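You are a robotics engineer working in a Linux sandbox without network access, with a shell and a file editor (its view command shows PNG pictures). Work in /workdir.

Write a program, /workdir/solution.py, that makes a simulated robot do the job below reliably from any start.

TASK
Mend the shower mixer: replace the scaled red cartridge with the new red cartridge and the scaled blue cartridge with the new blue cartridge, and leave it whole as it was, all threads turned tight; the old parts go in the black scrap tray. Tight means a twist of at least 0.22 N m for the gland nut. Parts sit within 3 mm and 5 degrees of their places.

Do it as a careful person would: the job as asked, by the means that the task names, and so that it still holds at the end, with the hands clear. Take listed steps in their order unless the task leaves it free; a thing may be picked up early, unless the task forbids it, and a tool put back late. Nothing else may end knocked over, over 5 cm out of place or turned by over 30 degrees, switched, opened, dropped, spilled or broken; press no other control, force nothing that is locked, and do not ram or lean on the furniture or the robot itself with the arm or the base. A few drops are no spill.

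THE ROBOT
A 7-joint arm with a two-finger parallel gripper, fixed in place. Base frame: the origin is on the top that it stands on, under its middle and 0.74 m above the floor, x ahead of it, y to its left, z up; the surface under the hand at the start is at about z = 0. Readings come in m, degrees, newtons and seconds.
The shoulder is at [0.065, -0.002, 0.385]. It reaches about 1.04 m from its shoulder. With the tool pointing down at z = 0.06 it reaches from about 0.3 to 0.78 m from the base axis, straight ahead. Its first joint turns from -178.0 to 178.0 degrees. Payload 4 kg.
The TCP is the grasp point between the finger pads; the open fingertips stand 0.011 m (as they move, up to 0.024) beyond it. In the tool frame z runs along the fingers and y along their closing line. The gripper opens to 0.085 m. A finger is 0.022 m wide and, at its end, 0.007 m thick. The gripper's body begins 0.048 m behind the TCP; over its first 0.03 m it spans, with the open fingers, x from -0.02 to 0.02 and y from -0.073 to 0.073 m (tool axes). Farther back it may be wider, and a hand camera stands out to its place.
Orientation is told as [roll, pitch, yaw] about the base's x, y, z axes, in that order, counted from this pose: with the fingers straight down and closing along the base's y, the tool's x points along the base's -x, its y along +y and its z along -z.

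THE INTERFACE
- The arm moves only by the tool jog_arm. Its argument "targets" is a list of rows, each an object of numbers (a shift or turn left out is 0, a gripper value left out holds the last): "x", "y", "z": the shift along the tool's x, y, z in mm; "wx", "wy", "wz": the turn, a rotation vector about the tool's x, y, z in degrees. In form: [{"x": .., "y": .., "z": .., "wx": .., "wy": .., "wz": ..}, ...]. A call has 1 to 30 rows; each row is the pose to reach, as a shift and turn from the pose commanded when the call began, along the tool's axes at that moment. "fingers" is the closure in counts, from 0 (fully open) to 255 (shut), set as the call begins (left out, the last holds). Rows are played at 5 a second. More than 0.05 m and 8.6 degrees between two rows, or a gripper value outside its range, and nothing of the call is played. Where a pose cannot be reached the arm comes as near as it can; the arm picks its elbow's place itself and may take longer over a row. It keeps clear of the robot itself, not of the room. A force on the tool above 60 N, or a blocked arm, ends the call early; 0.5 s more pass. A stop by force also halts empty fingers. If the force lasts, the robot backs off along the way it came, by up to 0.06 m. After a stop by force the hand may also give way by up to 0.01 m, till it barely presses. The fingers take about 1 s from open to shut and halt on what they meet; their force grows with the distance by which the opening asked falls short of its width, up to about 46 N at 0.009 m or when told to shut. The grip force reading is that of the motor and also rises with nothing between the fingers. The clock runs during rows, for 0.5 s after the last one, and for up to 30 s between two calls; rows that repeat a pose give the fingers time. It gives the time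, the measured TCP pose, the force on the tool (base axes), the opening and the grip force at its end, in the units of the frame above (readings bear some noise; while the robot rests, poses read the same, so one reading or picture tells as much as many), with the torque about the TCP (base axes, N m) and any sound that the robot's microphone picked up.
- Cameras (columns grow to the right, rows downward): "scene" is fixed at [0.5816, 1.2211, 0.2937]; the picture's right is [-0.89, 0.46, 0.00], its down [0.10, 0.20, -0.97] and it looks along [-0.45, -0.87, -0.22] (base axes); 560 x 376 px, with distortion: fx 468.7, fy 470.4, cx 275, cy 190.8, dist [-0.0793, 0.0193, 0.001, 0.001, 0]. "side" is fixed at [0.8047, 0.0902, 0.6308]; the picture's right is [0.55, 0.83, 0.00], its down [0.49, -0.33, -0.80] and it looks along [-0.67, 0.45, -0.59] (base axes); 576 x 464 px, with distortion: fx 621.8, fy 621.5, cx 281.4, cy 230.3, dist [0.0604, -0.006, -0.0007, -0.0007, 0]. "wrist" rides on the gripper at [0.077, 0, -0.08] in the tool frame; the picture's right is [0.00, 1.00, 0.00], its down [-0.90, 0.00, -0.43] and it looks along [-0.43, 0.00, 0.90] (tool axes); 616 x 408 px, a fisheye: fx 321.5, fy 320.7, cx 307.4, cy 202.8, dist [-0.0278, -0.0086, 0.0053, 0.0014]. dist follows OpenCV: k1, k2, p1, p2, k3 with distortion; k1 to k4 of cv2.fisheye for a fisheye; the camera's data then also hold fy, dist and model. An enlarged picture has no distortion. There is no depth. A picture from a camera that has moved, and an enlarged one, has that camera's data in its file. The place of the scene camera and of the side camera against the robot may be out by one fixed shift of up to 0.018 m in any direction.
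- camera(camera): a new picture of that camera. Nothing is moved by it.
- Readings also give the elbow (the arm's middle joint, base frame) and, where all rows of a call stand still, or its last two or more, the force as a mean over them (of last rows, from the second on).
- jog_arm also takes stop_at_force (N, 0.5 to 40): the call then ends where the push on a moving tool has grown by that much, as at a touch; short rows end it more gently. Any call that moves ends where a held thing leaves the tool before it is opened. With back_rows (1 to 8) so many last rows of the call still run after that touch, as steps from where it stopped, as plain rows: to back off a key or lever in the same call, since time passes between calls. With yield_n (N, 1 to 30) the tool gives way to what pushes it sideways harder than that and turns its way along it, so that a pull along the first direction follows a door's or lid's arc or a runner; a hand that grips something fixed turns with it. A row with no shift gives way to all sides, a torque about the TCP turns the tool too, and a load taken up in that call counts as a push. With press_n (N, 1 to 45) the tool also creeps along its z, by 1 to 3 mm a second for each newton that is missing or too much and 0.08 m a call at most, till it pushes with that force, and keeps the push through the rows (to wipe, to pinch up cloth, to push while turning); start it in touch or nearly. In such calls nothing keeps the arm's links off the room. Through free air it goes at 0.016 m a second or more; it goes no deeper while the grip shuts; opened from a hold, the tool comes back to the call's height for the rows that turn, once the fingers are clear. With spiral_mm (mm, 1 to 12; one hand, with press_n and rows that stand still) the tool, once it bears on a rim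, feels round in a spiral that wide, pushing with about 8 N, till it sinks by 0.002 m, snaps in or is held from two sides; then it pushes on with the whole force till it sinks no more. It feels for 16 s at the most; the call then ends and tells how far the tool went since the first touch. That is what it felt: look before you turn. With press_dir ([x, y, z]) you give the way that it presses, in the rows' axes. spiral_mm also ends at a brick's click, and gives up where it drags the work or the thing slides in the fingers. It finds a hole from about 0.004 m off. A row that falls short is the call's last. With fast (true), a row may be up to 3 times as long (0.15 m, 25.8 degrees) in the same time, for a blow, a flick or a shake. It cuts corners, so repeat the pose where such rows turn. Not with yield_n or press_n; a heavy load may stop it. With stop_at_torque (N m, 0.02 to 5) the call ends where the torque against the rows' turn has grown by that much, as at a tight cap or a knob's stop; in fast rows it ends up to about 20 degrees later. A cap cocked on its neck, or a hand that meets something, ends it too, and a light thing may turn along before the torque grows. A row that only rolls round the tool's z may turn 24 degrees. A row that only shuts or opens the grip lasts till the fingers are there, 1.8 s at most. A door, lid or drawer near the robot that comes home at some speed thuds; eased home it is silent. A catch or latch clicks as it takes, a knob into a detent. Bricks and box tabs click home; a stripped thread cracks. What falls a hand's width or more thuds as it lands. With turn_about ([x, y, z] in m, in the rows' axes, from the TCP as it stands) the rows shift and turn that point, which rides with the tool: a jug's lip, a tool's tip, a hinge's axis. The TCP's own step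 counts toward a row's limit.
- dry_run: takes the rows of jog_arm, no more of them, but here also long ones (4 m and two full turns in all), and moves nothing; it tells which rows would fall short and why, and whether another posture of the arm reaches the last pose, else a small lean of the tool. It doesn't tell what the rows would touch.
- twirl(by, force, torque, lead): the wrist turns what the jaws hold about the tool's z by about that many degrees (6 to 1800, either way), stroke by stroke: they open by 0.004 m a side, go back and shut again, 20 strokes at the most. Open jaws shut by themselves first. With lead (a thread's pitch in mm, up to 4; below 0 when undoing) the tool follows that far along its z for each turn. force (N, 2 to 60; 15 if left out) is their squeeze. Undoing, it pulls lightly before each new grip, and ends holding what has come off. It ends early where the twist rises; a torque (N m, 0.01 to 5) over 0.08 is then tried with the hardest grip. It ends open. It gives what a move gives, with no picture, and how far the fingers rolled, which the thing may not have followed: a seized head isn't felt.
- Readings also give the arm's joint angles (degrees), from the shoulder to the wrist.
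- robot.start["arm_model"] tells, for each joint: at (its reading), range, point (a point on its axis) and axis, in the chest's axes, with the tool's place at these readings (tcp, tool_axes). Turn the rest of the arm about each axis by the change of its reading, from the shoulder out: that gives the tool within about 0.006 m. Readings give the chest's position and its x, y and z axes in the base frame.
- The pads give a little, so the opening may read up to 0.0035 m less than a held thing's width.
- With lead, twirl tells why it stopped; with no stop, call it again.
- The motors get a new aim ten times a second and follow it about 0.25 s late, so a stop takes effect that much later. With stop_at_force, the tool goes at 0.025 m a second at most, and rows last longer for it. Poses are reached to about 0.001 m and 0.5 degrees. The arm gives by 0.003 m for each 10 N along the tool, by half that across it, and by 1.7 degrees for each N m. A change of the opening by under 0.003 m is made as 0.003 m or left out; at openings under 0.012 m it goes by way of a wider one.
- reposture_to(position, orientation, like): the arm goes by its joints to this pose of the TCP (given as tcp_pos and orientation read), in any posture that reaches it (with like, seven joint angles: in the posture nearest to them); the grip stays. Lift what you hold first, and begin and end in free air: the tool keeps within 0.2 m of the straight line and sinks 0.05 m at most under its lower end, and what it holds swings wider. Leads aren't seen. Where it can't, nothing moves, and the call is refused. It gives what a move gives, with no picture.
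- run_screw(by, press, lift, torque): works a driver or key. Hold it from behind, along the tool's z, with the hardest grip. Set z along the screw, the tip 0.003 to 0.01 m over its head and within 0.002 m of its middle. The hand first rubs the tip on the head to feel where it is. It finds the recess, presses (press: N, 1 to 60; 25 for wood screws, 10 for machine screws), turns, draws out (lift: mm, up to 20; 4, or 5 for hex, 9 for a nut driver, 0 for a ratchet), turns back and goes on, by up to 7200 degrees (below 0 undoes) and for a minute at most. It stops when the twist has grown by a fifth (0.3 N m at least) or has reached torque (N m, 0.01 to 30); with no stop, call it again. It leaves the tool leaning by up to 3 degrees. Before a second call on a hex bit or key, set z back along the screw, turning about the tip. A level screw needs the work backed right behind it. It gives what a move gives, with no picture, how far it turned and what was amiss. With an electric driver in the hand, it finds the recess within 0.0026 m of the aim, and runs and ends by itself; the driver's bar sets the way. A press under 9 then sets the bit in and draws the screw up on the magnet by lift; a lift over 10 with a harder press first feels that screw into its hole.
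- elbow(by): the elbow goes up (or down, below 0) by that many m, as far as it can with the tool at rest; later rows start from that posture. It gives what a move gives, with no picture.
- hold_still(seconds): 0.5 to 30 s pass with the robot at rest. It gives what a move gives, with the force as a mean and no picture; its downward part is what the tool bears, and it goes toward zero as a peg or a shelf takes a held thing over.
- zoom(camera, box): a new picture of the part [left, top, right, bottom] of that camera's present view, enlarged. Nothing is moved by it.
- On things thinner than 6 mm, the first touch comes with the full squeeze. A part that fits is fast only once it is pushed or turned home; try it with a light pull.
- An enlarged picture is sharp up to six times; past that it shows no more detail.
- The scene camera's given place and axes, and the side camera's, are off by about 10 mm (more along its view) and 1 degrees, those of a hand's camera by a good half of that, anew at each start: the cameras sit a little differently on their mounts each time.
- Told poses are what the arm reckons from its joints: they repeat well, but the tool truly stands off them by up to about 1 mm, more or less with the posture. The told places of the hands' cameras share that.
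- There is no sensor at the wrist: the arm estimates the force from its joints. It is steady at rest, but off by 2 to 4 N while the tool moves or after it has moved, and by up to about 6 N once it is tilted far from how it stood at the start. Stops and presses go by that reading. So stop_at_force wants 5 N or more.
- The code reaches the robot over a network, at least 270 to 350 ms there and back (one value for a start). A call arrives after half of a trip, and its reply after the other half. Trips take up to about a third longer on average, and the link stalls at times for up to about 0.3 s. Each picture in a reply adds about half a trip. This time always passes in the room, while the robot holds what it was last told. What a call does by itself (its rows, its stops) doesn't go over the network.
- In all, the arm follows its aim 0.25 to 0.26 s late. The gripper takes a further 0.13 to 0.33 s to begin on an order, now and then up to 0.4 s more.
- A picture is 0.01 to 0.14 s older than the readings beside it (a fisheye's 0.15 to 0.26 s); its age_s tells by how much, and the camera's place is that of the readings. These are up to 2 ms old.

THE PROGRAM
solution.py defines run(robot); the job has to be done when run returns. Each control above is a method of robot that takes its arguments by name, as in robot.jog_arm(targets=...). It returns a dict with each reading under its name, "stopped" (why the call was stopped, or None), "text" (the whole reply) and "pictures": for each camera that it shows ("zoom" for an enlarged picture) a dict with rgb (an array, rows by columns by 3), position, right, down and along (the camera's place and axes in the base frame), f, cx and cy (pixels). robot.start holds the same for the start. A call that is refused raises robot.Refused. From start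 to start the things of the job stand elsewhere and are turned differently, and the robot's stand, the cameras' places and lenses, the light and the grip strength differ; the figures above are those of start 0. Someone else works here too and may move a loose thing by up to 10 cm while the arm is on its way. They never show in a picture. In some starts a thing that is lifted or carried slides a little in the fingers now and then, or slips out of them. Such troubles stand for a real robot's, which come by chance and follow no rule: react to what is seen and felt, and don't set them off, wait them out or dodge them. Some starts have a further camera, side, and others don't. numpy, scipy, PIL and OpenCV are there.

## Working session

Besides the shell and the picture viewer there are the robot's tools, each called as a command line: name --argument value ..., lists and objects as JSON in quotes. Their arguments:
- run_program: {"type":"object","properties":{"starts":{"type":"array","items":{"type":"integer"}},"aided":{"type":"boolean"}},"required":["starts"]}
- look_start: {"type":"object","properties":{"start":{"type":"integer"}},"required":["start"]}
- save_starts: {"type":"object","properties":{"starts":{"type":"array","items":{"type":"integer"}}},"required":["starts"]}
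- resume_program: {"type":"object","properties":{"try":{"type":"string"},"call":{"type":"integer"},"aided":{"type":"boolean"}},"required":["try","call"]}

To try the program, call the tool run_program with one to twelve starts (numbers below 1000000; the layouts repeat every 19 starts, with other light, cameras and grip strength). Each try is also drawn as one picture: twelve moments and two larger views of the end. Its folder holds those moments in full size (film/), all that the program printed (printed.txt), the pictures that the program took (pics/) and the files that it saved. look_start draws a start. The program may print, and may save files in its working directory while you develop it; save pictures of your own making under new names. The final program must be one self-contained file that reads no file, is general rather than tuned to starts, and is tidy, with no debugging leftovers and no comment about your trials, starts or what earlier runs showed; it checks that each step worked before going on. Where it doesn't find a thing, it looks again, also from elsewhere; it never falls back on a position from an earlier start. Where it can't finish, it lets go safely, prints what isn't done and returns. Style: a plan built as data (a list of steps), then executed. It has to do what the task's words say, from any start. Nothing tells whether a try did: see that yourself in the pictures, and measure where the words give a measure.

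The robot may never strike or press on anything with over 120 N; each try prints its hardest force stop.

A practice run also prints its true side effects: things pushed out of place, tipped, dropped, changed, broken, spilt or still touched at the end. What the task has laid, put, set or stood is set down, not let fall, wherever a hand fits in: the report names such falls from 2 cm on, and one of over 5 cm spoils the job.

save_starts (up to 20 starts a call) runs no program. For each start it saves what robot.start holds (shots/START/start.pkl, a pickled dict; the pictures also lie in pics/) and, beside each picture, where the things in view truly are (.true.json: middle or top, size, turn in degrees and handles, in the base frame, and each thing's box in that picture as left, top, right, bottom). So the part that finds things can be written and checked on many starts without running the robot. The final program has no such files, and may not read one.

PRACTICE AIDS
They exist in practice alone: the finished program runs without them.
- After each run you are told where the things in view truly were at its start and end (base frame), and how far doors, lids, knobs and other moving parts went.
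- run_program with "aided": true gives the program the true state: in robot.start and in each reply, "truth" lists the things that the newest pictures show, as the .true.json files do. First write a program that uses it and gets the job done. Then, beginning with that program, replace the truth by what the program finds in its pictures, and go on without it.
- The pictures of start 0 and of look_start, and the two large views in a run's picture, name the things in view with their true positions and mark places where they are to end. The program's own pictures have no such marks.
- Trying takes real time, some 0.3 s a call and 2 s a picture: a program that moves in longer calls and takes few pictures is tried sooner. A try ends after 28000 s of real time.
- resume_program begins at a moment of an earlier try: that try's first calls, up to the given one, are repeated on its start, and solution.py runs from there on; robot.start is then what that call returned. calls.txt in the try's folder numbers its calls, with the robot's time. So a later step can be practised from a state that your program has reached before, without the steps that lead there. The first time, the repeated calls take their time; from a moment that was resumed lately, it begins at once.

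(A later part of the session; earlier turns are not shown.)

run_program --starts '[404,405,409,410,412,415,417,418,421,425,426,427]' --aided false

```text
start 404: the program ran to its end; ended at 935 s after 343 calls; force stops 0; side effects: none; picture: runs/017_start404/film.png
truly, at the start (base frame, m): shower mixer body middle [0.368, 0.478, 0.03], turned 118.0 degrees; new red cartridge middle [0.489, 0.148, 0.043], turned 119.0 degrees; new blue cartridge middle [0.522, 0.253, 0.043], turned -89.0 degrees; cover plate middle [0.368, 0.478, 0.076], turned 118.0 degrees; gland nut middle [0.392, 0.434, 0.06], turned 118.0 degrees; red topped handle middle [0.392, 0.434, 0.101], turned 118.0 degrees; gland nut middle [0.345, 0.522, 0.06], turned 118.0 degrees; blue topped handle middle [0.345, 0.522, 0.101], turned 118.0 degrees; black scrap tray top [0.415, 0.713, 0.004], turned 119.0 degrees; mixer leaflet middle [0.024, 0.587, 0.133], turned 93.0 degrees
truly, at the end (base frame, m): shower mixer body middle [0.366, 0.476, 0.03], turned 118.0 degrees; new red cartridge middle [0.389, 0.432, 0.075], turned 148.0 degrees; new blue cartridge middle [0.342, 0.521, 0.075], turned -59.0 degrees; cover plate middle [0.366, 0.477, 0.076], turned 118.0 degrees; gland nut middle [0.389, 0.432, 0.06], turned -109.0 degrees; red topped handle middle [0.389, 0.432, 0.101], turned 118.0 degrees; gland nut middle [0.343, 0.52, 0.06], turned -90.0 degrees; blue topped handle middle [0.343, 0.52, 0.101], turned 117.0 degrees; scaled red cartridge middle [0.428, 0.692, 0.039], turned 168.0 degrees; scaled blue cartridge middle [0.405, 0.733, 0.039], turned -167.0 degrees; black scrap tray top [0.415, 0.714, 0.004], turned 119.0 degrees; mixer leaflet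 middle [0.024, 0.587, 0.133], turned 93.0 degrees; cartridge board middle [0.412, 0.167, 0.01], turned 85.0 degrees
The mixer is mended.

start 405: the program ran to its end; ended at 977 s after 346 calls; force stops 0; side effects: none; picture: runs/017_start405/film.png
truly, at the start (base frame, m): shower mixer body middle [0.414, 0.533, 0.03], turned 36.0 degrees; new red cartridge middle [0.521, 0.165, 0.043], turned -132.0 degrees; new blue cartridge middle [0.537, 0.267, 0.043], turned 98.0 degrees; cover plate middle [0.414, 0.533, 0.076], turned 36.0 degrees; gland nut middle [0.374, 0.504, 0.06], turned 36.0 degrees; red topped handle middle [0.374, 0.504, 0.101], turned 36.0 degrees; gland nut middle [0.455, 0.562, 0.06], turned 36.0 degrees; blue topped handle middle [0.455, 0.562, 0.101], turned 36.0 degrees; black scrap tray top [0.389, 0.775, 0.004], turned 85.0 degrees; cartridge board middle [0.41, 0.196, 0.01], turned 97.0 degrees
truly, at the end (base frame, m): shower mixer body middle [0.414, 0.534, 0.03], turned 35.0 degrees; new red cartridge middle [0.373, 0.504, 0.075], turned -97.0 degrees; new blue cartridge middle [0.454, 0.563, 0.075], turned 118.0 degrees; cover plate middle [0.414, 0.535, 0.076], turned 35.0 degrees; gland nut middle [0.373, 0.505, 0.06], turned 174.0 degrees; red topped handle middle [0.373, 0.505, 0.101], turned 27.0 degrees; gland nut middle [0.455, 0.563, 0.06], turned 173.0 degrees; blue topped handle middle [0.455, 0.563, 0.101], turned 35.0 degrees; scaled red cartridge middle [0.387, 0.748, 0.039], turned 93.0 degrees; scaled blue cartridge middle [0.391, 0.797, 0.039], turned 90.0 degrees; black scrap tray top [0.389, 0.775, 0.004], turned 85.0 degrees; mixer leaflet middle [0.062, 0.553, 0.133], turned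 101.0 degrees; cartridge board middle [0.41, 0.196, 0.01], turned 97.0 degrees
remove red handle: the load slipped
The mixer is mended.

start 409: the program ran to its end; ended at 938 s after 347 calls; force stops 0; side effects: none; picture: runs/017_start409/film.png
truly, at the start (base frame, m): shower mixer body middle [0.322, 0.437, 0.03], turned 75.0 degrees; new red cartridge middle [0.482, 0.051, 0.043], turned 40.0 degrees; new blue cartridge middle [0.4, 0.168, 0.043], turned 95.0 degrees; cover plate middle [0.322, 0.437, 0.076], turned 75.0 degrees; gland nut middle [0.309, 0.389, 0.06], turned 75.0 degrees; red topped handle middle [0.309, 0.389, 0.101], turned 75.0 degrees; gland nut middle [0.335, 0.486, 0.06], turned 75.0 degrees; blue topped handle middle [0.335, 0.486, 0.101], turned 75.0 degrees; black scrap tray top [0.365, 0.685, 0.004], turned 86.0 degrees; mixer leaflet middle [0.016, 0.509, 0.133], turned 70.0 degrees; scrap tray middle [0.365, 0.685, 0.014], turned 86.0 degrees; filter head middle [0.19, 0.52, -0.156], turned 90.0 degrees
truly, at the end (base frame, m): shower mixer body middle [0.321, 0.437, 0.03], turned 75.0 degrees; new red cartridge middle [0.308, 0.389, 0.075], turned 100.0 degrees; new blue cartridge middle [0.334, 0.486, 0.075], turned 124.0 degrees; cover plate middle [0.32, 0.438, 0.076], turned 75.0 degrees; gland nut middle [0.308, 0.389, 0.06], turned -131.0 degrees; red topped handle middle [0.308, 0.389, 0.101], turned 75.0 degrees; gland nut middle [0.334, 0.486, 0.06], turned -133.0 degrees; blue topped handle middle [0.334, 0.486, 0.101], turned 70.0 degrees; scaled red cartridge middle [0.365, 0.661, 0.039], turned 120.0 degrees; scaled blue cartridge middle [0.367, 0.707, 0.039], turned 165.0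 degrees; black scrap tray top [0.365, 0.685, 0.004], turned 86.0 degrees; mixer leaflet middle [0.016, 0.509, 0.133], turned 70.0 degrees; scrap tray middle [0.365, 0.685, 0.014], turned 86.0 degrees
truly, parts that move: brown carton back top flap turns from 90 (shut) to 0 (open) degrees: 0 at the start, 0 to 0 on the way, 0 at the end; brown carton back wall turns from 90 (shut) to 0 (open) degrees: 178 at the start, 178 to 178 on the way, 178 at the end; brown carton right bottom flap turns from 90 (shut) to 0 (open) degrees: -0 at the start, -0 to -0 on the way, -0 at the end; brown carton back bottom flap turns from 90 (shut) to 0 (open) degrees: 0 at the start, 0 to 0 on the way, 0 at the end; brown carton front bottom flap turns from 90 (shut) to 0 (open) degrees: 0 at the start, 0 to 0 on the way, 0 at the end; brown carton left bottom flap turns from 90 (shut) to 0 (open) degrees: 0 at the start, 0 to 0 on the way, 0 at the end
fit cover plate: the load slipped
The mixer is mended.

start 410: the program ran to its end; ended at 923 s after 345 calls; force stops 0; side effects: none; picture: runs/017_start410/film.png
truly, at the start (base frame, m): shower mixer body middle [0.162, 0.54, 0.03], turned 87.0 degrees; new red cartridge middle [0.405, 0.179, 0.043], turned 115.0 degrees; new blue cartridge middle [0.422, 0.338, 0.043], turned -118.0 degrees; cover plate middle [0.162, 0.54, 0.076], turned 87.0 degrees; gland nut middle [0.16, 0.49, 0.06], turned 87.0 degrees; red topped handle middle [0.16, 0.49, 0.101], turned 87.0 degrees; gland nut middle [0.164, 0.59, 0.06], turned 87.0 degrees; blue topped handle middle [0.164, 0.59, 0.101], turned 87.0 degrees; black scrap tray top [0.232, 0.763, 0.004], turned 67.0 degrees; mixer leaflet middle [-0.073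, 0.55, 0.133], turned 75.0 degrees
truly, at the end (base frame, m): shower mixer body middle [0.162, 0.54, 0.03], turned 87.0 degrees; new red cartridge middle [0.16, 0.49, 0.075], turned 172.0 degrees; new blue cartridge middle [0.164, 0.59, 0.075], turned -76.0 degrees; cover plate middle [0.162, 0.54, 0.076], turned 88.0 degrees; gland nut middle [0.16, 0.49, 0.06], turned -105.0 degrees; red topped handle middle [0.16, 0.49, 0.101], turned 88.0 degrees; gland nut middle [0.165, 0.59, 0.06], turned -136.0 degrees; blue topped handle middle [0.165, 0.59, 0.101], turned 87.0 degrees; scaled red cartridge middle [0.222, 0.741, 0.039], turned 135.0 degrees; scaled blue cartridge middle [0.237, 0.785, 0.039], turned 105.0 degrees; black scrap tray top [0.232, 0.763, 0.004], turned 67.0 degrees; mixer leaflet middle [-0.073, 0.55, 0.133], turned 75.0 degrees
truly, parts that move: brown carton back top flap turns from 90 (shut) to 0 (open) degrees: 0 at the start, 0 to 0 on the way, 0 at the end; brown carton back wall turns from 90 (shut) to 0 (open) degrees: 178 at the start, 178 to 178 on the way, 178 at the end; brown carton right bottom flap turns from 90 (shut) to 0 (open) degrees: -0 at the start, -0 to -0 on the way, -0 at the end; brown carton back bottom flap turns from 90 (shut) to 0 (open) degrees: 0 at the start, 0 to 0 on the way, 0 at the end; brown carton left top flap turns from 90 (shut) to 0 (open) degrees: 0 at the start, 0 to 0 on the way, 0 at the end
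fit blue gland nut: the load slipped
The mixer is mended.

start 412: the program ran to its end; ended at 1161 s after 417 calls; force stops 0; side effects: none; picture: runs/017_start412/film.png
truly, at the start (base frame, m): shower mixer body middle [0.452, 0.49, 0.03], turned 80.0 degrees; new red cartridge middle [0.313, 0.103, 0.043], turned 46.0 degrees; new blue cartridge middle [0.485, 0.139, 0.035], turned 179.0 degrees; cover plate middle [0.452, 0.49, 0.076], turned 80.0 degrees; gland nut middle [0.443, 0.441, 0.06], turned 80.0 degrees; red topped handle middle [0.443, 0.441, 0.101], turned 80.0 degrees; gland nut middle [0.461, 0.539, 0.06], turned 80.0 degrees; blue topped handle middle [0.461, 0.539, 0.101], turned 80.0 degrees; black scrap tray top [0.293, 0.637, 0.004], turned 89.0 degrees; mixer leaflet middle [0.073, 0.513, 0.133], turned 97.0 degrees; scrap tray middle [0.293, 0.637, 0.014], turned 89.0 degrees; cartridge board middle [0.306, 0.123, 0.01], turned 78.0 degrees
truly, at the end (base frame, m): shower mixer body middle [0.452, 0.49, 0.03], turned 80.0 degrees; new red cartridge middle [0.294, 0.614, 0.039], turned 106.0 degrees; new blue cartridge middle [0.462, 0.539, 0.075], turned -147.0 degrees; cover plate middle [0.453, 0.491, 0.076], turned 80.0 degrees; gland nut middle [0.443, 0.441, 0.06], turned -96.0 degrees; red topped handle middle [0.443, 0.441, 0.101], turned 80.0 degrees; gland nut middle [0.461, 0.539, 0.06], turned -114.0 degrees; blue topped handle middle [0.461, 0.539, 0.101], turned 86.0 degrees; scaled blue cartridge middle [0.293, 0.663, 0.039], turned 120.0 degrees; black scrap tray top [0.293, 0.638, 0.004], turned 89.0 degrees; mixer leaflet middle [0.073, 0.513, 0.133], turned 97.0 degrees; scrap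 tray middle [0.293, 0.638, 0.014], turned 89.0 degrees; cartridge board middle [0.306, 0.123, 0.01], turned 78.0 degrees
The mixer is mended.

start 415: the program ran to its end; ended at 875 s after 324 calls; force stops 0; side effects: none; picture: runs/017_start415/film.png
truly, at the start (base frame, m): shower mixer body middle [0.393, 0.473, 0.03], turned -177.0 degrees; new red cartridge middle [0.637, 0.434, 0.043], turned -44.0 degrees; new blue cartridge middle [0.585, 0.563, 0.043], turned 60.0 degrees; cover plate middle [0.393, 0.473, 0.076], turned -177.0 degrees; gland nut middle [0.443, 0.475, 0.06], turned -177.0 degrees; red topped handle middle [0.443, 0.475, 0.101], turned -177.0 degrees; gland nut middle [0.343, 0.471, 0.06], turned -177.0 degrees; blue topped handle middle [0.343, 0.471, 0.101], turned -177.0 degrees; black scrap tray top [0.15, 0.421, 0.004], turned -174.0 degrees; scrap tray middle [0.15, 0.421, 0.014], turned -174.0 degrees
truly, at the end (base frame, m): shower mixer body middle [0.394, 0.472, 0.03], turned -177.0 degrees; new red cartridge middle [0.444, 0.475, 0.075], turned -26.0 degrees; new blue cartridge middle [0.344, 0.471, 0.075], turned 47.0 degrees; cover plate middle [0.394, 0.473, 0.076], turned -177.0 degrees; gland nut middle [0.444, 0.475, 0.06], turned -23.0 degrees; red topped handle middle [0.444, 0.475, 0.101], turned -178.0 degrees; gland nut middle [0.344, 0.47, 0.06], turned -23.0 degrees; blue topped handle middle [0.344, 0.47, 0.101], turned -177.0 degrees; scaled red cartridge middle [0.174, 0.424, 0.039], turned -150.0 degrees; scaled blue cartridge middle [0.126, 0.419, 0.039], turned -150.0 degrees; black scrap tray top [0.15, 0.422, 0.004], turned -174.0 degrees; scrap tray middle [0.15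, 0.422, 0.014], turned -174.0 degrees; mixer leaflet middle [0.391, 0.096, 0.133], turned 169.0 degrees
truly, parts that move: iron heat dial turns from 0 (shut) to 270 (open) degrees: 0 at the start, 0 to 0 on the way, 0 at the end; brown carton back bottom flap turns from 90 (shut) to 0 (open) degrees: 0 at the start, 0 to 0 on the way, 0 at the end; brown carton right bottom flap turns from 90 (shut) to 0 (open) degrees: -0 at the start, -0 to -0 on the way, -0 at the end; brown carton left bottom flap turns from 90 (shut) to 0 (open) degrees: 0 at the start, 0 to 0 on the way, 0 at the end; brown carton front bottom flap turns from 90 (shut) to 0 (open) degrees: 0 at the start, 0 to 0 on the way, 0 at the end
The mixer is mended.

start 417: the program ran to its end; ended at 946 s after 340 calls; force stops 0; side effects: none; picture: runs/017_start417/film.png
truly, at the start (base frame, m): shower mixer body middle [0.482, 0.525, 0.03], turned 70.0 degrees; new red cartridge middle [0.554, 0.156, 0.043], turned -113.0 degrees; new blue cartridge middle [0.58, 0.234, 0.035], turned 132.0 degrees; cover plate middle [0.482, 0.525, 0.076], turned 70.0 degrees; gland nut middle [0.464, 0.478, 0.06], turned 70.0 degrees; red topped handle middle [0.464, 0.478, 0.101], turned 70.0 degrees; gland nut middle [0.499, 0.572, 0.06], turned 70.0 degrees; blue topped handle middle [0.499, 0.572, 0.101], turned 70.0 degrees; black scrap tray top [0.396, 0.764, 0.004], turned 61.0 degrees; mixer leaflet middle [0.081, 0.632, 0.133], turned 108.0 degrees
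truly, at the end (base frame, m): shower mixer body middle [0.48, 0.525, 0.03], turned 69.0 degrees; new red cartridge middle [0.463, 0.479, 0.075], turned -75.0 degrees; new blue cartridge middle [0.498, 0.572, 0.075], turned 157.0 degrees; cover plate middle [0.48, 0.525, 0.076], turned 69.0 degrees; gland nut middle [0.462, 0.479, 0.06], turned -156.0 degrees; red topped handle middle [0.462, 0.479, 0.101], turned 69.0 degrees; gland nut middle [0.498, 0.572, 0.06], turned -154.0 degrees; blue topped handle middle [0.498, 0.572, 0.101], turned 69.0 degrees; scaled red cartridge middle [0.382, 0.74, 0.039], turned 120.0 degrees; scaled blue cartridge middle [0.402, 0.786, 0.039], turned 121.0 degrees; black scrap tray top [0.396, 0.764, 0.004], turned 61.0 degrees; cartridge board middle [0.417, 0.211, 0.01], turned 89.0 degrees
truly, parts that move: brown carton back bottom flap turns from 90 (shut) to 0 (open) degrees: 0 at the start, 0 to 0 on the way, 0 at the end; brown carton front bottom flap turns from 90 (shut) to 0 (open) degrees: 0 at the start, 0 to 0 on the way, 0 at the end; brown carton left bottom flap turns from 90 (shut) to 0 (open) degrees: 0 at the start, 0 to 0 on the way, 0 at the end
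The mixer is mended.

start 418: the program ran to its end; ended at 892 s after 326 calls; force stops 0; side effects: none; picture: runs/017_start418/film.png
truly, at the start (base frame, m): shower mixer body middle [0.2, 0.532, 0.03], turned 113.0 degrees; new red cartridge middle [0.293, 0.158, 0.043], turned -48.0 degrees; new blue cartridge middle [0.274, 0.277, 0.043], turned 155.0 degrees; cover plate middle [0.2, 0.532, 0.076], turned 113.0 degrees; gland nut middle [0.22, 0.486, 0.06], turned 113.0 degrees; red topped handle middle [0.22, 0.486, 0.101], turned 113.0 degrees; gland nut middle [0.181, 0.578, 0.06], turned 113.0 degrees; blue topped handle middle [0.181, 0.578, 0.101], turned 113.0 degrees; black scrap tray top [0.269, 0.758, 0.004], turned 109.0 degrees; mixer leaflet middle [-0.071, 0.587, 0.133], turned 101.0 degrees; cartridge board middle [0.255, 0.239, 0.01], turned 77.0 degrees; scrap tray middle [0.269, 0.758, 0.014], turned 109.0 degrees
truly, at the end (base frame, m): shower mixer body middle [0.2, 0.532, 0.03], turned 113.0 degrees; new red cartridge middle [0.219, 0.486, 0.075], turned -9.0 degrees; new blue cartridge middle [0.18, 0.578, 0.075], turned 177.0 degrees; cover plate middle [0.2, 0.532, 0.076], turned 113.0 degrees; gland nut middle [0.219, 0.486, 0.06], turned -110.0 degrees; red topped handle middle [0.219, 0.486, 0.101], turned 113.0 degrees; gland nut middle [0.181, 0.578, 0.06], turned -93.0 degrees; blue topped handle middle [0.181, 0.578, 0.101], turned 112.0 degrees; scaled red cartridge middle [0.277, 0.735, 0.039], turned 150.0 degrees; scaled blue cartridge middle [0.261, 0.779, 0.039], turned 91.0 degrees; black scrap tray top [0.269, 0.758, 0.004], turned 109.0 degrees; mixer leaflet middle [-0.071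, 0.587, 0.133], turned 101.0 degrees; cartridge board middle [0.255, 0.239, 0.01], turned 77.0 degrees
The mixer is mended.

start 421: the program ran to its end; ended at 1136 s after 412 calls; force stops 0; side effects: none; picture: runs/017_start421/film.png
truly, at the start (base frame, m): shower mixer body middle [0.233, 0.524, 0.03], turned 80.0 degrees; new red cartridge middle [0.319, 0.18, 0.043], turned -97.0 degrees; new blue cartridge middle [0.461, 0.323, 0.011], turned 100.0 degrees; cover plate middle [0.233, 0.524, 0.076], turned 80.0 degrees; gland nut middle [0.224, 0.474, 0.06], turned 80.0 degrees; red topped handle middle [0.224, 0.474, 0.101], turned 80.0 degrees; gland nut middle [0.241, 0.573, 0.06], turned 80.0 degrees; blue topped handle middle [0.241, 0.573, 0.101], turned 80.0 degrees; black scrap tray top [0.24, 0.792, 0.004], turned 69.0 degrees; mixer leaflet middle [-0.058, 0.565, 0.133], turned 76.0 degrees
truly, at the end (base frame, m): shower mixer body middle [0.232, 0.523, 0.03], turned 80.0 degrees; new red cartridge middle [0.224, 0.474, 0.075], turned -63.0 degrees; new blue cartridge middle [0.241, 0.572, 0.075], turned 37.0 degrees; cover plate middle [0.232, 0.523, 0.076], turned 80.0 degrees; gland nut middle [0.223, 0.474, 0.06], turned -129.0 degrees; red topped handle middle [0.223, 0.474, 0.101], turned 171.0 degrees; gland nut middle [0.241, 0.572, 0.06], turned -128.0 degrees; blue topped handle middle [0.241, 0.572, 0.101], turned 80.0 degrees; scaled red cartridge middle [0.263, 0.799, 0.015], turned -159.0 degrees; scaled blue cartridge middle [0.238, 0.78, 0.039], turned 120.0 degrees; black scrap tray top [0.247, 0.808, 0.004], turned 72.0 degrees; mixer leaflet middle [-0.058, 0.565, 0.133], turned 76.0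 degrees; cartridge board middle [0.26, 0.204, 0.01], turned 97.0 degrees
truly, parts that move: brown carton back wall turns from 90 (shut) to 0 (open) degrees: 178 at the start, 178 to 178 on the way, 178 at the end; brown carton back top flap turns from 90 (shut) to 0 (open) degrees: 0 at the start, 0 to 0 on the way, 0 at the end; brown carton back bottom flap turns from 90 (shut) to 0 (open) degrees: 0 at the start, 0 to 0 on the way, 0 at the end; brown carton right bottom flap turns from 90 (shut) to 0 (open) degrees: -0 at the start, -0 to -0 on the way, -0 at the end; brown carton front bottom flap turns from 90 (shut) to 0 (open) degrees: 0 at the start, 0 to 0 on the way, 0 at the end; brown carton left bottom flap turns from 90 (shut) to 0 (open) degrees: 0 at the start, 0 to 0 on the way, 0 at the end; brown carton left wall turns from 90 (shut) to 0 (open) degrees: 2 at the start, 2 to 2 on the way, 2 at the end
scrap scaled red cartridge: the load slipped
fit new blue cartridge: the load slipped
fit red handle: the fingers missed the red handle
The mixer is mended.

start 425: the program ran to its end; ended at 987 s after 347 calls; force stops 0; side effects: none; picture: runs/017_start425/film.png
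truly, at the start (base frame, m): shower mixer body middle [0.339, 0.412, 0.03], turned 75.0 degrees; new red cartridge middle [0.346, 0.109, 0.043], turned 165.0 degrees; new blue cartridge middle [0.289, 0.174, 0.043], turned -67.0 degrees; cover plate middle [0.339, 0.412, 0.076], turned 75.0 degrees; gland nut middle [0.326, 0.364, 0.06], turned 75.0 degrees; red topped handle middle [0.326, 0.364, 0.101], turned 75.0 degrees; gland nut middle [0.352, 0.461, 0.06], turned 75.0 degrees; blue topped handle middle [0.352, 0.461, 0.101], turned 75.0 degrees; black scrap tray top [0.282, 0.661, 0.004], turned 71.0 degrees; scrap tray middle [0.282, 0.661, 0.014], turned 71.0 degrees; mixer leaflet middle [-0.059, 0.445, 0.133], turned 107.0 degrees; cartridge board middle [0.32, 0.134, 0.01], turned 88.0 degrees
truly, at the end (base frame, m): shower mixer body middle [0.338, 0.412, 0.03], turned 75.0 degrees; new red cartridge middle [0.326, 0.364, 0.075], turned -165.0 degrees; new blue cartridge middle [0.351, 0.461, 0.075], turned -42.0 degrees; cover plate middle [0.338, 0.413, 0.076], turned 75.0 degrees; gland nut middle [0.325, 0.364, 0.06], turned -146.0 degrees; red topped handle middle [0.325, 0.364, 0.101], turned 75.0 degrees; gland nut middle [0.351, 0.461, 0.06], turned -146.0 degrees; blue topped handle middle [0.351, 0.461, 0.101], turned 74.0 degrees; scaled red cartridge middle [0.275, 0.637, 0.039], turned 90.0 degrees; scaled blue cartridge middle [0.288, 0.68, 0.039], turned 105.0 degrees; black scrap tray top [0.282, 0.661, 0.004], turned 71.0 degrees; scrap tray middle [0.282, 0.661, 0.014], turned 71.0 degrees
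fit cover plate: something is in the way of the cover plate
The mixer is mended.

start 426: the program ran to its end; ended at 912 s after 333 calls; force stops 0; side effects: none; picture: runs/017_start426/film.png
truly, at the start (base frame, m): shower mixer body middle [0.614, 0.018, 0.03], turned 123.0 degrees; new red cartridge middle [0.869, -0.191, 0.043], turned -154.0 degrees; new blue cartridge middle [0.85, -0.12, 0.043], turned -124.0 degrees; cover plate middle [0.614, 0.018, 0.076], turned 123.0 degrees; gland nut middle [0.641, -0.024, 0.06], turned 123.0 degrees; red topped handle middle [0.641, -0.024, 0.101], turned 123.0 degrees; gland nut middle [0.587, 0.06, 0.06], turned 123.0 degrees; blue topped handle middle [0.587, 0.06, 0.101], turned 123.0 degrees; black scrap tray top [0.465, 0.205, 0.004], turned 118.0 degrees; mixer leaflet middle [0.384, -0.141, 0.133], turned 138.0 degrees; cartridge board middle [0.818, -0.2, 0.01], turned 134.0 degrees; scrap tray middle [0.465, 0.205, 0.014], turned 118.0 degrees
truly, at the end (base frame, m): shower mixer body middle [0.614, 0.018, 0.03], turned 123.0 degrees; new red cartridge middle [0.642, -0.024, 0.075], turned -166.0 degrees; new blue cartridge middle [0.587, 0.06, 0.075], turned -165.0 degrees; cover plate middle [0.615, 0.018, 0.076], turned 122.0 degrees; gland nut middle [0.641, -0.024, 0.06], turned -82.0 degrees; red topped handle middle [0.641, -0.024, 0.101], turned 123.0 degrees; gland nut middle [0.587, 0.06, 0.06], turned -85.0 degrees; blue topped handle middle [0.587, 0.06, 0.101], turned 123.0 degrees; scaled red cartridge middle [0.478, 0.183, 0.039], turned 150.0 degrees; scaled blue cartridge middle [0.454, 0.227, 0.039], turned 135.0 degrees; black scrap tray top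 [0.465, 0.205, 0.004], turned 118.0 degrees; mixer leaflet middle [0.384, -0.141, 0.133], turned 138.0 degrees; scrap tray middle [0.465, 0.205, 0.014], turned 118.0 degrees
The mixer is mended.

start 427: the program ran to its end; ended at 861 s after 323 calls; force stops 0; side effects: none; picture: runs/017_start427/film.png
truly, at the start (base frame, m): shower mixer body middle [0.324, 0.459, 0.03], turned 70.0 degrees; new red cartridge middle [0.433, 0.183, 0.043], turned 14.0 degrees; new blue cartridge middle [0.479, 0.281, 0.035], turned 112.0 degrees; cover plate middle [0.324, 0.459, 0.076], turned 70.0 degrees; gland nut middle [0.307, 0.412, 0.06], turned 70.0 degrees; red topped handle middle [0.307, 0.412, 0.101], turned 70.0 degrees; gland nut middle [0.341, 0.506, 0.06], turned 70.0 degrees; blue topped handle middle [0.341, 0.506, 0.101], turned 70.0 degrees; black scrap tray top [0.333, 0.69, 0.004], turned 62.0 degrees; cartridge board middle [0.308, 0.159, 0.01], turned 104.0 degrees; mixer leaflet middle [0.002, 0.562, 0.133], turned 87.0 degrees; scrap tray middle [0.333, 0.69, 0.014], turned 62.0 degrees
truly, at the end (base frame, m): shower mixer body middle [0.324, 0.459, 0.03], turned 70.0 degrees; new red cartridge middle [0.306, 0.413, 0.075], turned 54.0 degrees; new blue cartridge middle [0.342, 0.506, 0.075], turned 136.0 degrees; cover plate middle [0.324, 0.46, 0.076], turned 70.0 degrees; gland nut middle [0.306, 0.412, 0.06], turned 166.0 degrees; red topped handle middle [0.306, 0.412, 0.101], turned 70.0 degrees; gland nut middle [0.341, 0.506, 0.06], turned 165.0 degrees; blue topped handle middle [0.341, 0.506, 0.101], turned 69.0 degrees; scaled red cartridge middle [0.321, 0.669, 0.039], turned 90.0 degrees; scaled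 blue cartridge middle [0.342, 0.708, 0.039], turned 75.0 degrees; black scrap tray top [0.333, 0.69, 0.004], turned 62.0 degrees; mixer leaflet middle [0.002, 0.562, 0.133], turned 87.0 degrees; scrap tray middle [0.333, 0.69, 0.014], turned 62.0 degrees; cartridge board middle [0.308, 0.159, 0.01], turned 104.0 degrees
truly, parts that move: brown carton back bottom flap turns from 90 (shut) to 0 (open) degrees: 0 at the start, 0 to 0 on the way, 0 at the end
The mixer is mended.
```

```bash
cd /workdir; sed -n '/== remove red gland nut/,/== fit red gland nut/p' runs/017_start412/log.txt | tail -n +30 | cut -c1-220; grep -n '^==' runs/017_start412/log.txt
```

```text
    in_hand #97 scaled red cartridge: s0.74 w0.34 n60 [291.3, 612.2, 144.9] y104.9 t0.5 d[-0.4, -0.5, -0.2] r[-0.3, 0.4, 0.0]  cpu0
    track #97 scrap tray: s0.77 w0.47 n125 [293.4, 637.5, -0.4] y88.5 t0.0 d[0.4, -0.6, 1.3] r[0.0, 0.0, -0.1]  cpu0
  feel #99 [292.6, 612.7, 56.1] -> True p[292.9, 612.7, 66.0] roll-40 lean0.7 F[0.7, 1.8, 1.8] Tz0.14 gap0.0122
  look #103 t288.0 p[293.0, 612.0, 169.0] roll-40 lean1
    track #103 scrap tray: s0.75 w0.45 n134 [293.4, 637.8, -0.6] y88.7 t0.0 d[-0.0, 0.3, -0.2] r[-0.0, -0.0, 0.2]  cpu0
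    track #103 scaled red cartridge: s0.72 w0.42 n151 [293.7, 613.0, 4.0] y105.0 t0.0 d[1.0, 0.5, 0.4] r[-0.0, 0.0, -0.0]  cpu0
== fit new red cartridge #103 t288.0 real1416
  look #105 t291.3 p[127.0, 617.0, 171.0] roll-56 lean30
    track #105 new red cartridge: s0.31 w0.01 n157 [125.9, 617.0, 8.0] y0.0 t0.0 d[-0.8, -0.6, 0.1] r[0.0, -0.0, 0.0]  cpu0
  look #107 t295.1 p[126.0, 619.0, 330.0] roll-110 lean0
  look #109 t298.4 p[127.0, 618.0, 330.0] roll-0 lean0
  look #112 t304.6 p[126.0, 618.0, 330.0] roll110 lean0
    settle #112 new red cartridge: s0.17 w-0.10 n132 [444.4, 440.2, 38.9] y79.8 t0.1   cpu0
    pin_down #112 new red cartridge: s0.50 w0.60 n478 [119.6, 631.0, -2.3] y-69.6 t30.3   cpu26
  EXAMINED new red cartridge s0.50 w0.60 n478 [119.6, 631.0, -2.3] y-69.6 t30.3 []
  look #114 t335.4 p[159.0, 561.0, 360.0] roll0 lean22
    discover #114 new red cartridge: s0.57 w0.27 n156 [-21.4, 671.1, 17.3] y60.8 t99.5   cpu3
  look #116 t341.2 p[124.0, 717.0, 360.0] roll0 lean35
    discover #116 new red cartridge: s0.59 w0.29 n154 [21.3, 625.5, -0.0] y0.0 t0.0   cpu1
  look #118 t345.6 p[133.0, 413.0, 360.0] roll-0 lean0
    discover #118 new red cartridge: s0.67 w0.33 n83 [779.1, 173.4, 25.3] y-22.8 t99.5   cpu3
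  look #120 t355.1 p[739.0, 164.0, 195.0] roll110 lean12
  look #123 t361.2 p[739.0, 163.0, 196.0] roll-0 lean12
  look #126 t367.1 p[739.0, 163.0, 196.0] roll-110 lean12
    settle #126 new red cartridge: s0.39 w0.07 n56 [441.4, 443.5, 39.2] y79.3 t0.1   cpu0
    pin_down #126 new red cartridge: s0.59 w0.47 n132 [983.4, 123.5, 56.0] y15.8 t136.1   cpu4
  look #128 t374.4 p[883.0, 111.0, 183.0] roll-110 lean24
  look #130 t377.9 p[883.0, 110.0, 183.0] roll0 lean24
  look #133 t383.9 p[883.0, 110.0, 183.0] roll110 lean24
    settle #133 new red cartridge: s0.00 w0.00 n0 [441.5, 443.5, 39.1] y79.3 t0.1   cpu0
    pin_down #133 new red cartridge: s0.00 w0.00 n0 [441.5, 443.5, 39.1] y79.3 t0.1   cpu0
  EXAMINED new red cartridge s0.00 w0.00 n0 [441.5, 443.5, 39.1] y79.3 t0.1 []
  look #135 t390.5 p[398.0, 636.0, 359.0] roll-0 lean35
    discover #135 new red cartridge: s0.90 w0.60 n138 [292.5, 612.8, 0.0] y-0.0 t0.0   cpu1
  look #137 t395.2 p[292.0, 613.0, 200.0] roll-110 lean0
  look #139 t398.6 p[293.0, 612.0, 200.0] roll0 lean0
  look #142 t405.4 p[293.0, 613.0, 200.0] roll110 lean0
    settle #142 new red cartridge: s0.27 w-0.03 n100 [444.0, 440.4, 39.8] y79.6 t0.0   cpu0
    pin_down #142 new red cartridge: s0.77 w1.42 n399 [293.8, 612.7, 4.2] y-0.0 t0.0   cpu21
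  EXAMINED new red cartridge s0.77 w1.42 n399 [293.8, 612.7, 4.2] y-0.0 t0.0 []
  look #144 t429.8 p[294.0, 613.0, 168.0] roll51 lean0
    track #144 new red cartridge: s0.80 w0.50 n117 [293.9, 612.5, 4.1] y-0.0 t0.0 d[0.1, -0.2, -0.0] r[-0.0, -0.0, -0.0]  cpu0
  feel #145 [293.9, 612.5, 66.1] -> False p[293.5, 612.2, 66.2] roll51 lean0.0 F[-1.1, -0.6, 2.2] Tz0.14 gap0.0282
  feel #147 [293.9, 612.5, 207.1] -> False p[293.5, 612.0, 207.5] roll51 lean0.0 F[1.5, 0.8, -0.6] Tz-0.15 gap0.0122
  look #149 t447.0 p[446.0, 410.0, 207.0] roll48 lean0
    track #149 mixer: s0.84 w0.54 n513 [452.4, 490.3, -0.2] y79.7 t0.1 d[-0.2, 0.6, 0.1] r[0.0, 0.0, 0.0]  cpu0
    in_hand #150 new red cartridge: s0.76 w0.35 n60 [446.3, 410.3, 145.3] y-25.4 t1.0 d[0.5, 0.0, 0.4] r[-0.9, -0.2, -0.0]  cpu0
  feel #152 [443.1, 440.0, 125.4] -> False p[443.2, 439.6, 125.1] roll46 lean1.2 F[0.4, 1.2, 0.5] Tz0.14 gap0.0122
  feel #153 [443.1, 440.0, 94.4] -> True p[443.0, 440.4, 102.3] roll46 lean0.5 F[-0.2, 0.7, 0.5] Tz0.15 gap0.0122
  look #157 t462.5 p[442.0, 440.0, 168.0] roll46 lean1
    track #157 mixer: s0.82 w0.52 n726 [452.4, 490.0, -0.0] y79.6 t0.0 d[-0.0, -0.3, 0.2] r[-0.0, -0.0, -0.1]  cpu0
    settle #157 new red cartridge: s0.78 w0.48 n139 [443.3, 440.8, 39.9] y-25.4 t0.0 d[-0.0, 0.0, -0.0] r[-0.0, -0.0, -0.0]  cpu0
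== fit red gland nut #157 t462.5 real1908
1:== survey mixer #0 t0.0 real0
12:== find scrap tray #17 t34.6 real135
14:== map_table mixer #17 t34.6 real204
15:== find new red cartridge #17 t34.6 real208
17:== find new blue cartridge #17 t34.6 real307
19:== remove red handle #17 t34.6 real359
32:== remove blue handle #30 t94.5 real569
48:== remove cover plate #45 t129.1 real726
60:== remove red gland nut #58 t160.9 real851
82:== scrap scaled red cartridge #90 t255.0 real1308
95:== fit new red cartridge #103 t288.0 real1416
141:== fit red gland nut #157 t462.5 real1908
154:== tighten red gland nut #173 t501.9 real2047
172:== remove blue gland nut #198 t578.7 real2393
194:== scrap scaled blue cartridge #230 t676.8 real2788
207:== fit new blue cartridge #243 t709.4 real2906
220:== fit blue gland nut #258 t749.3 real3078
233:== tighten blue gland nut #273 t787.0 real3248
252:== fit cover plate #299 t866.9 real3582
265:== fit red handle #314 t906.3 real3708
280:== fit blue handle #336 t949.8 real3884
297:== inspect scrap tray #362 t1006.0 real4176
343:== inspect mixer #413 t1152.2 real4624
```

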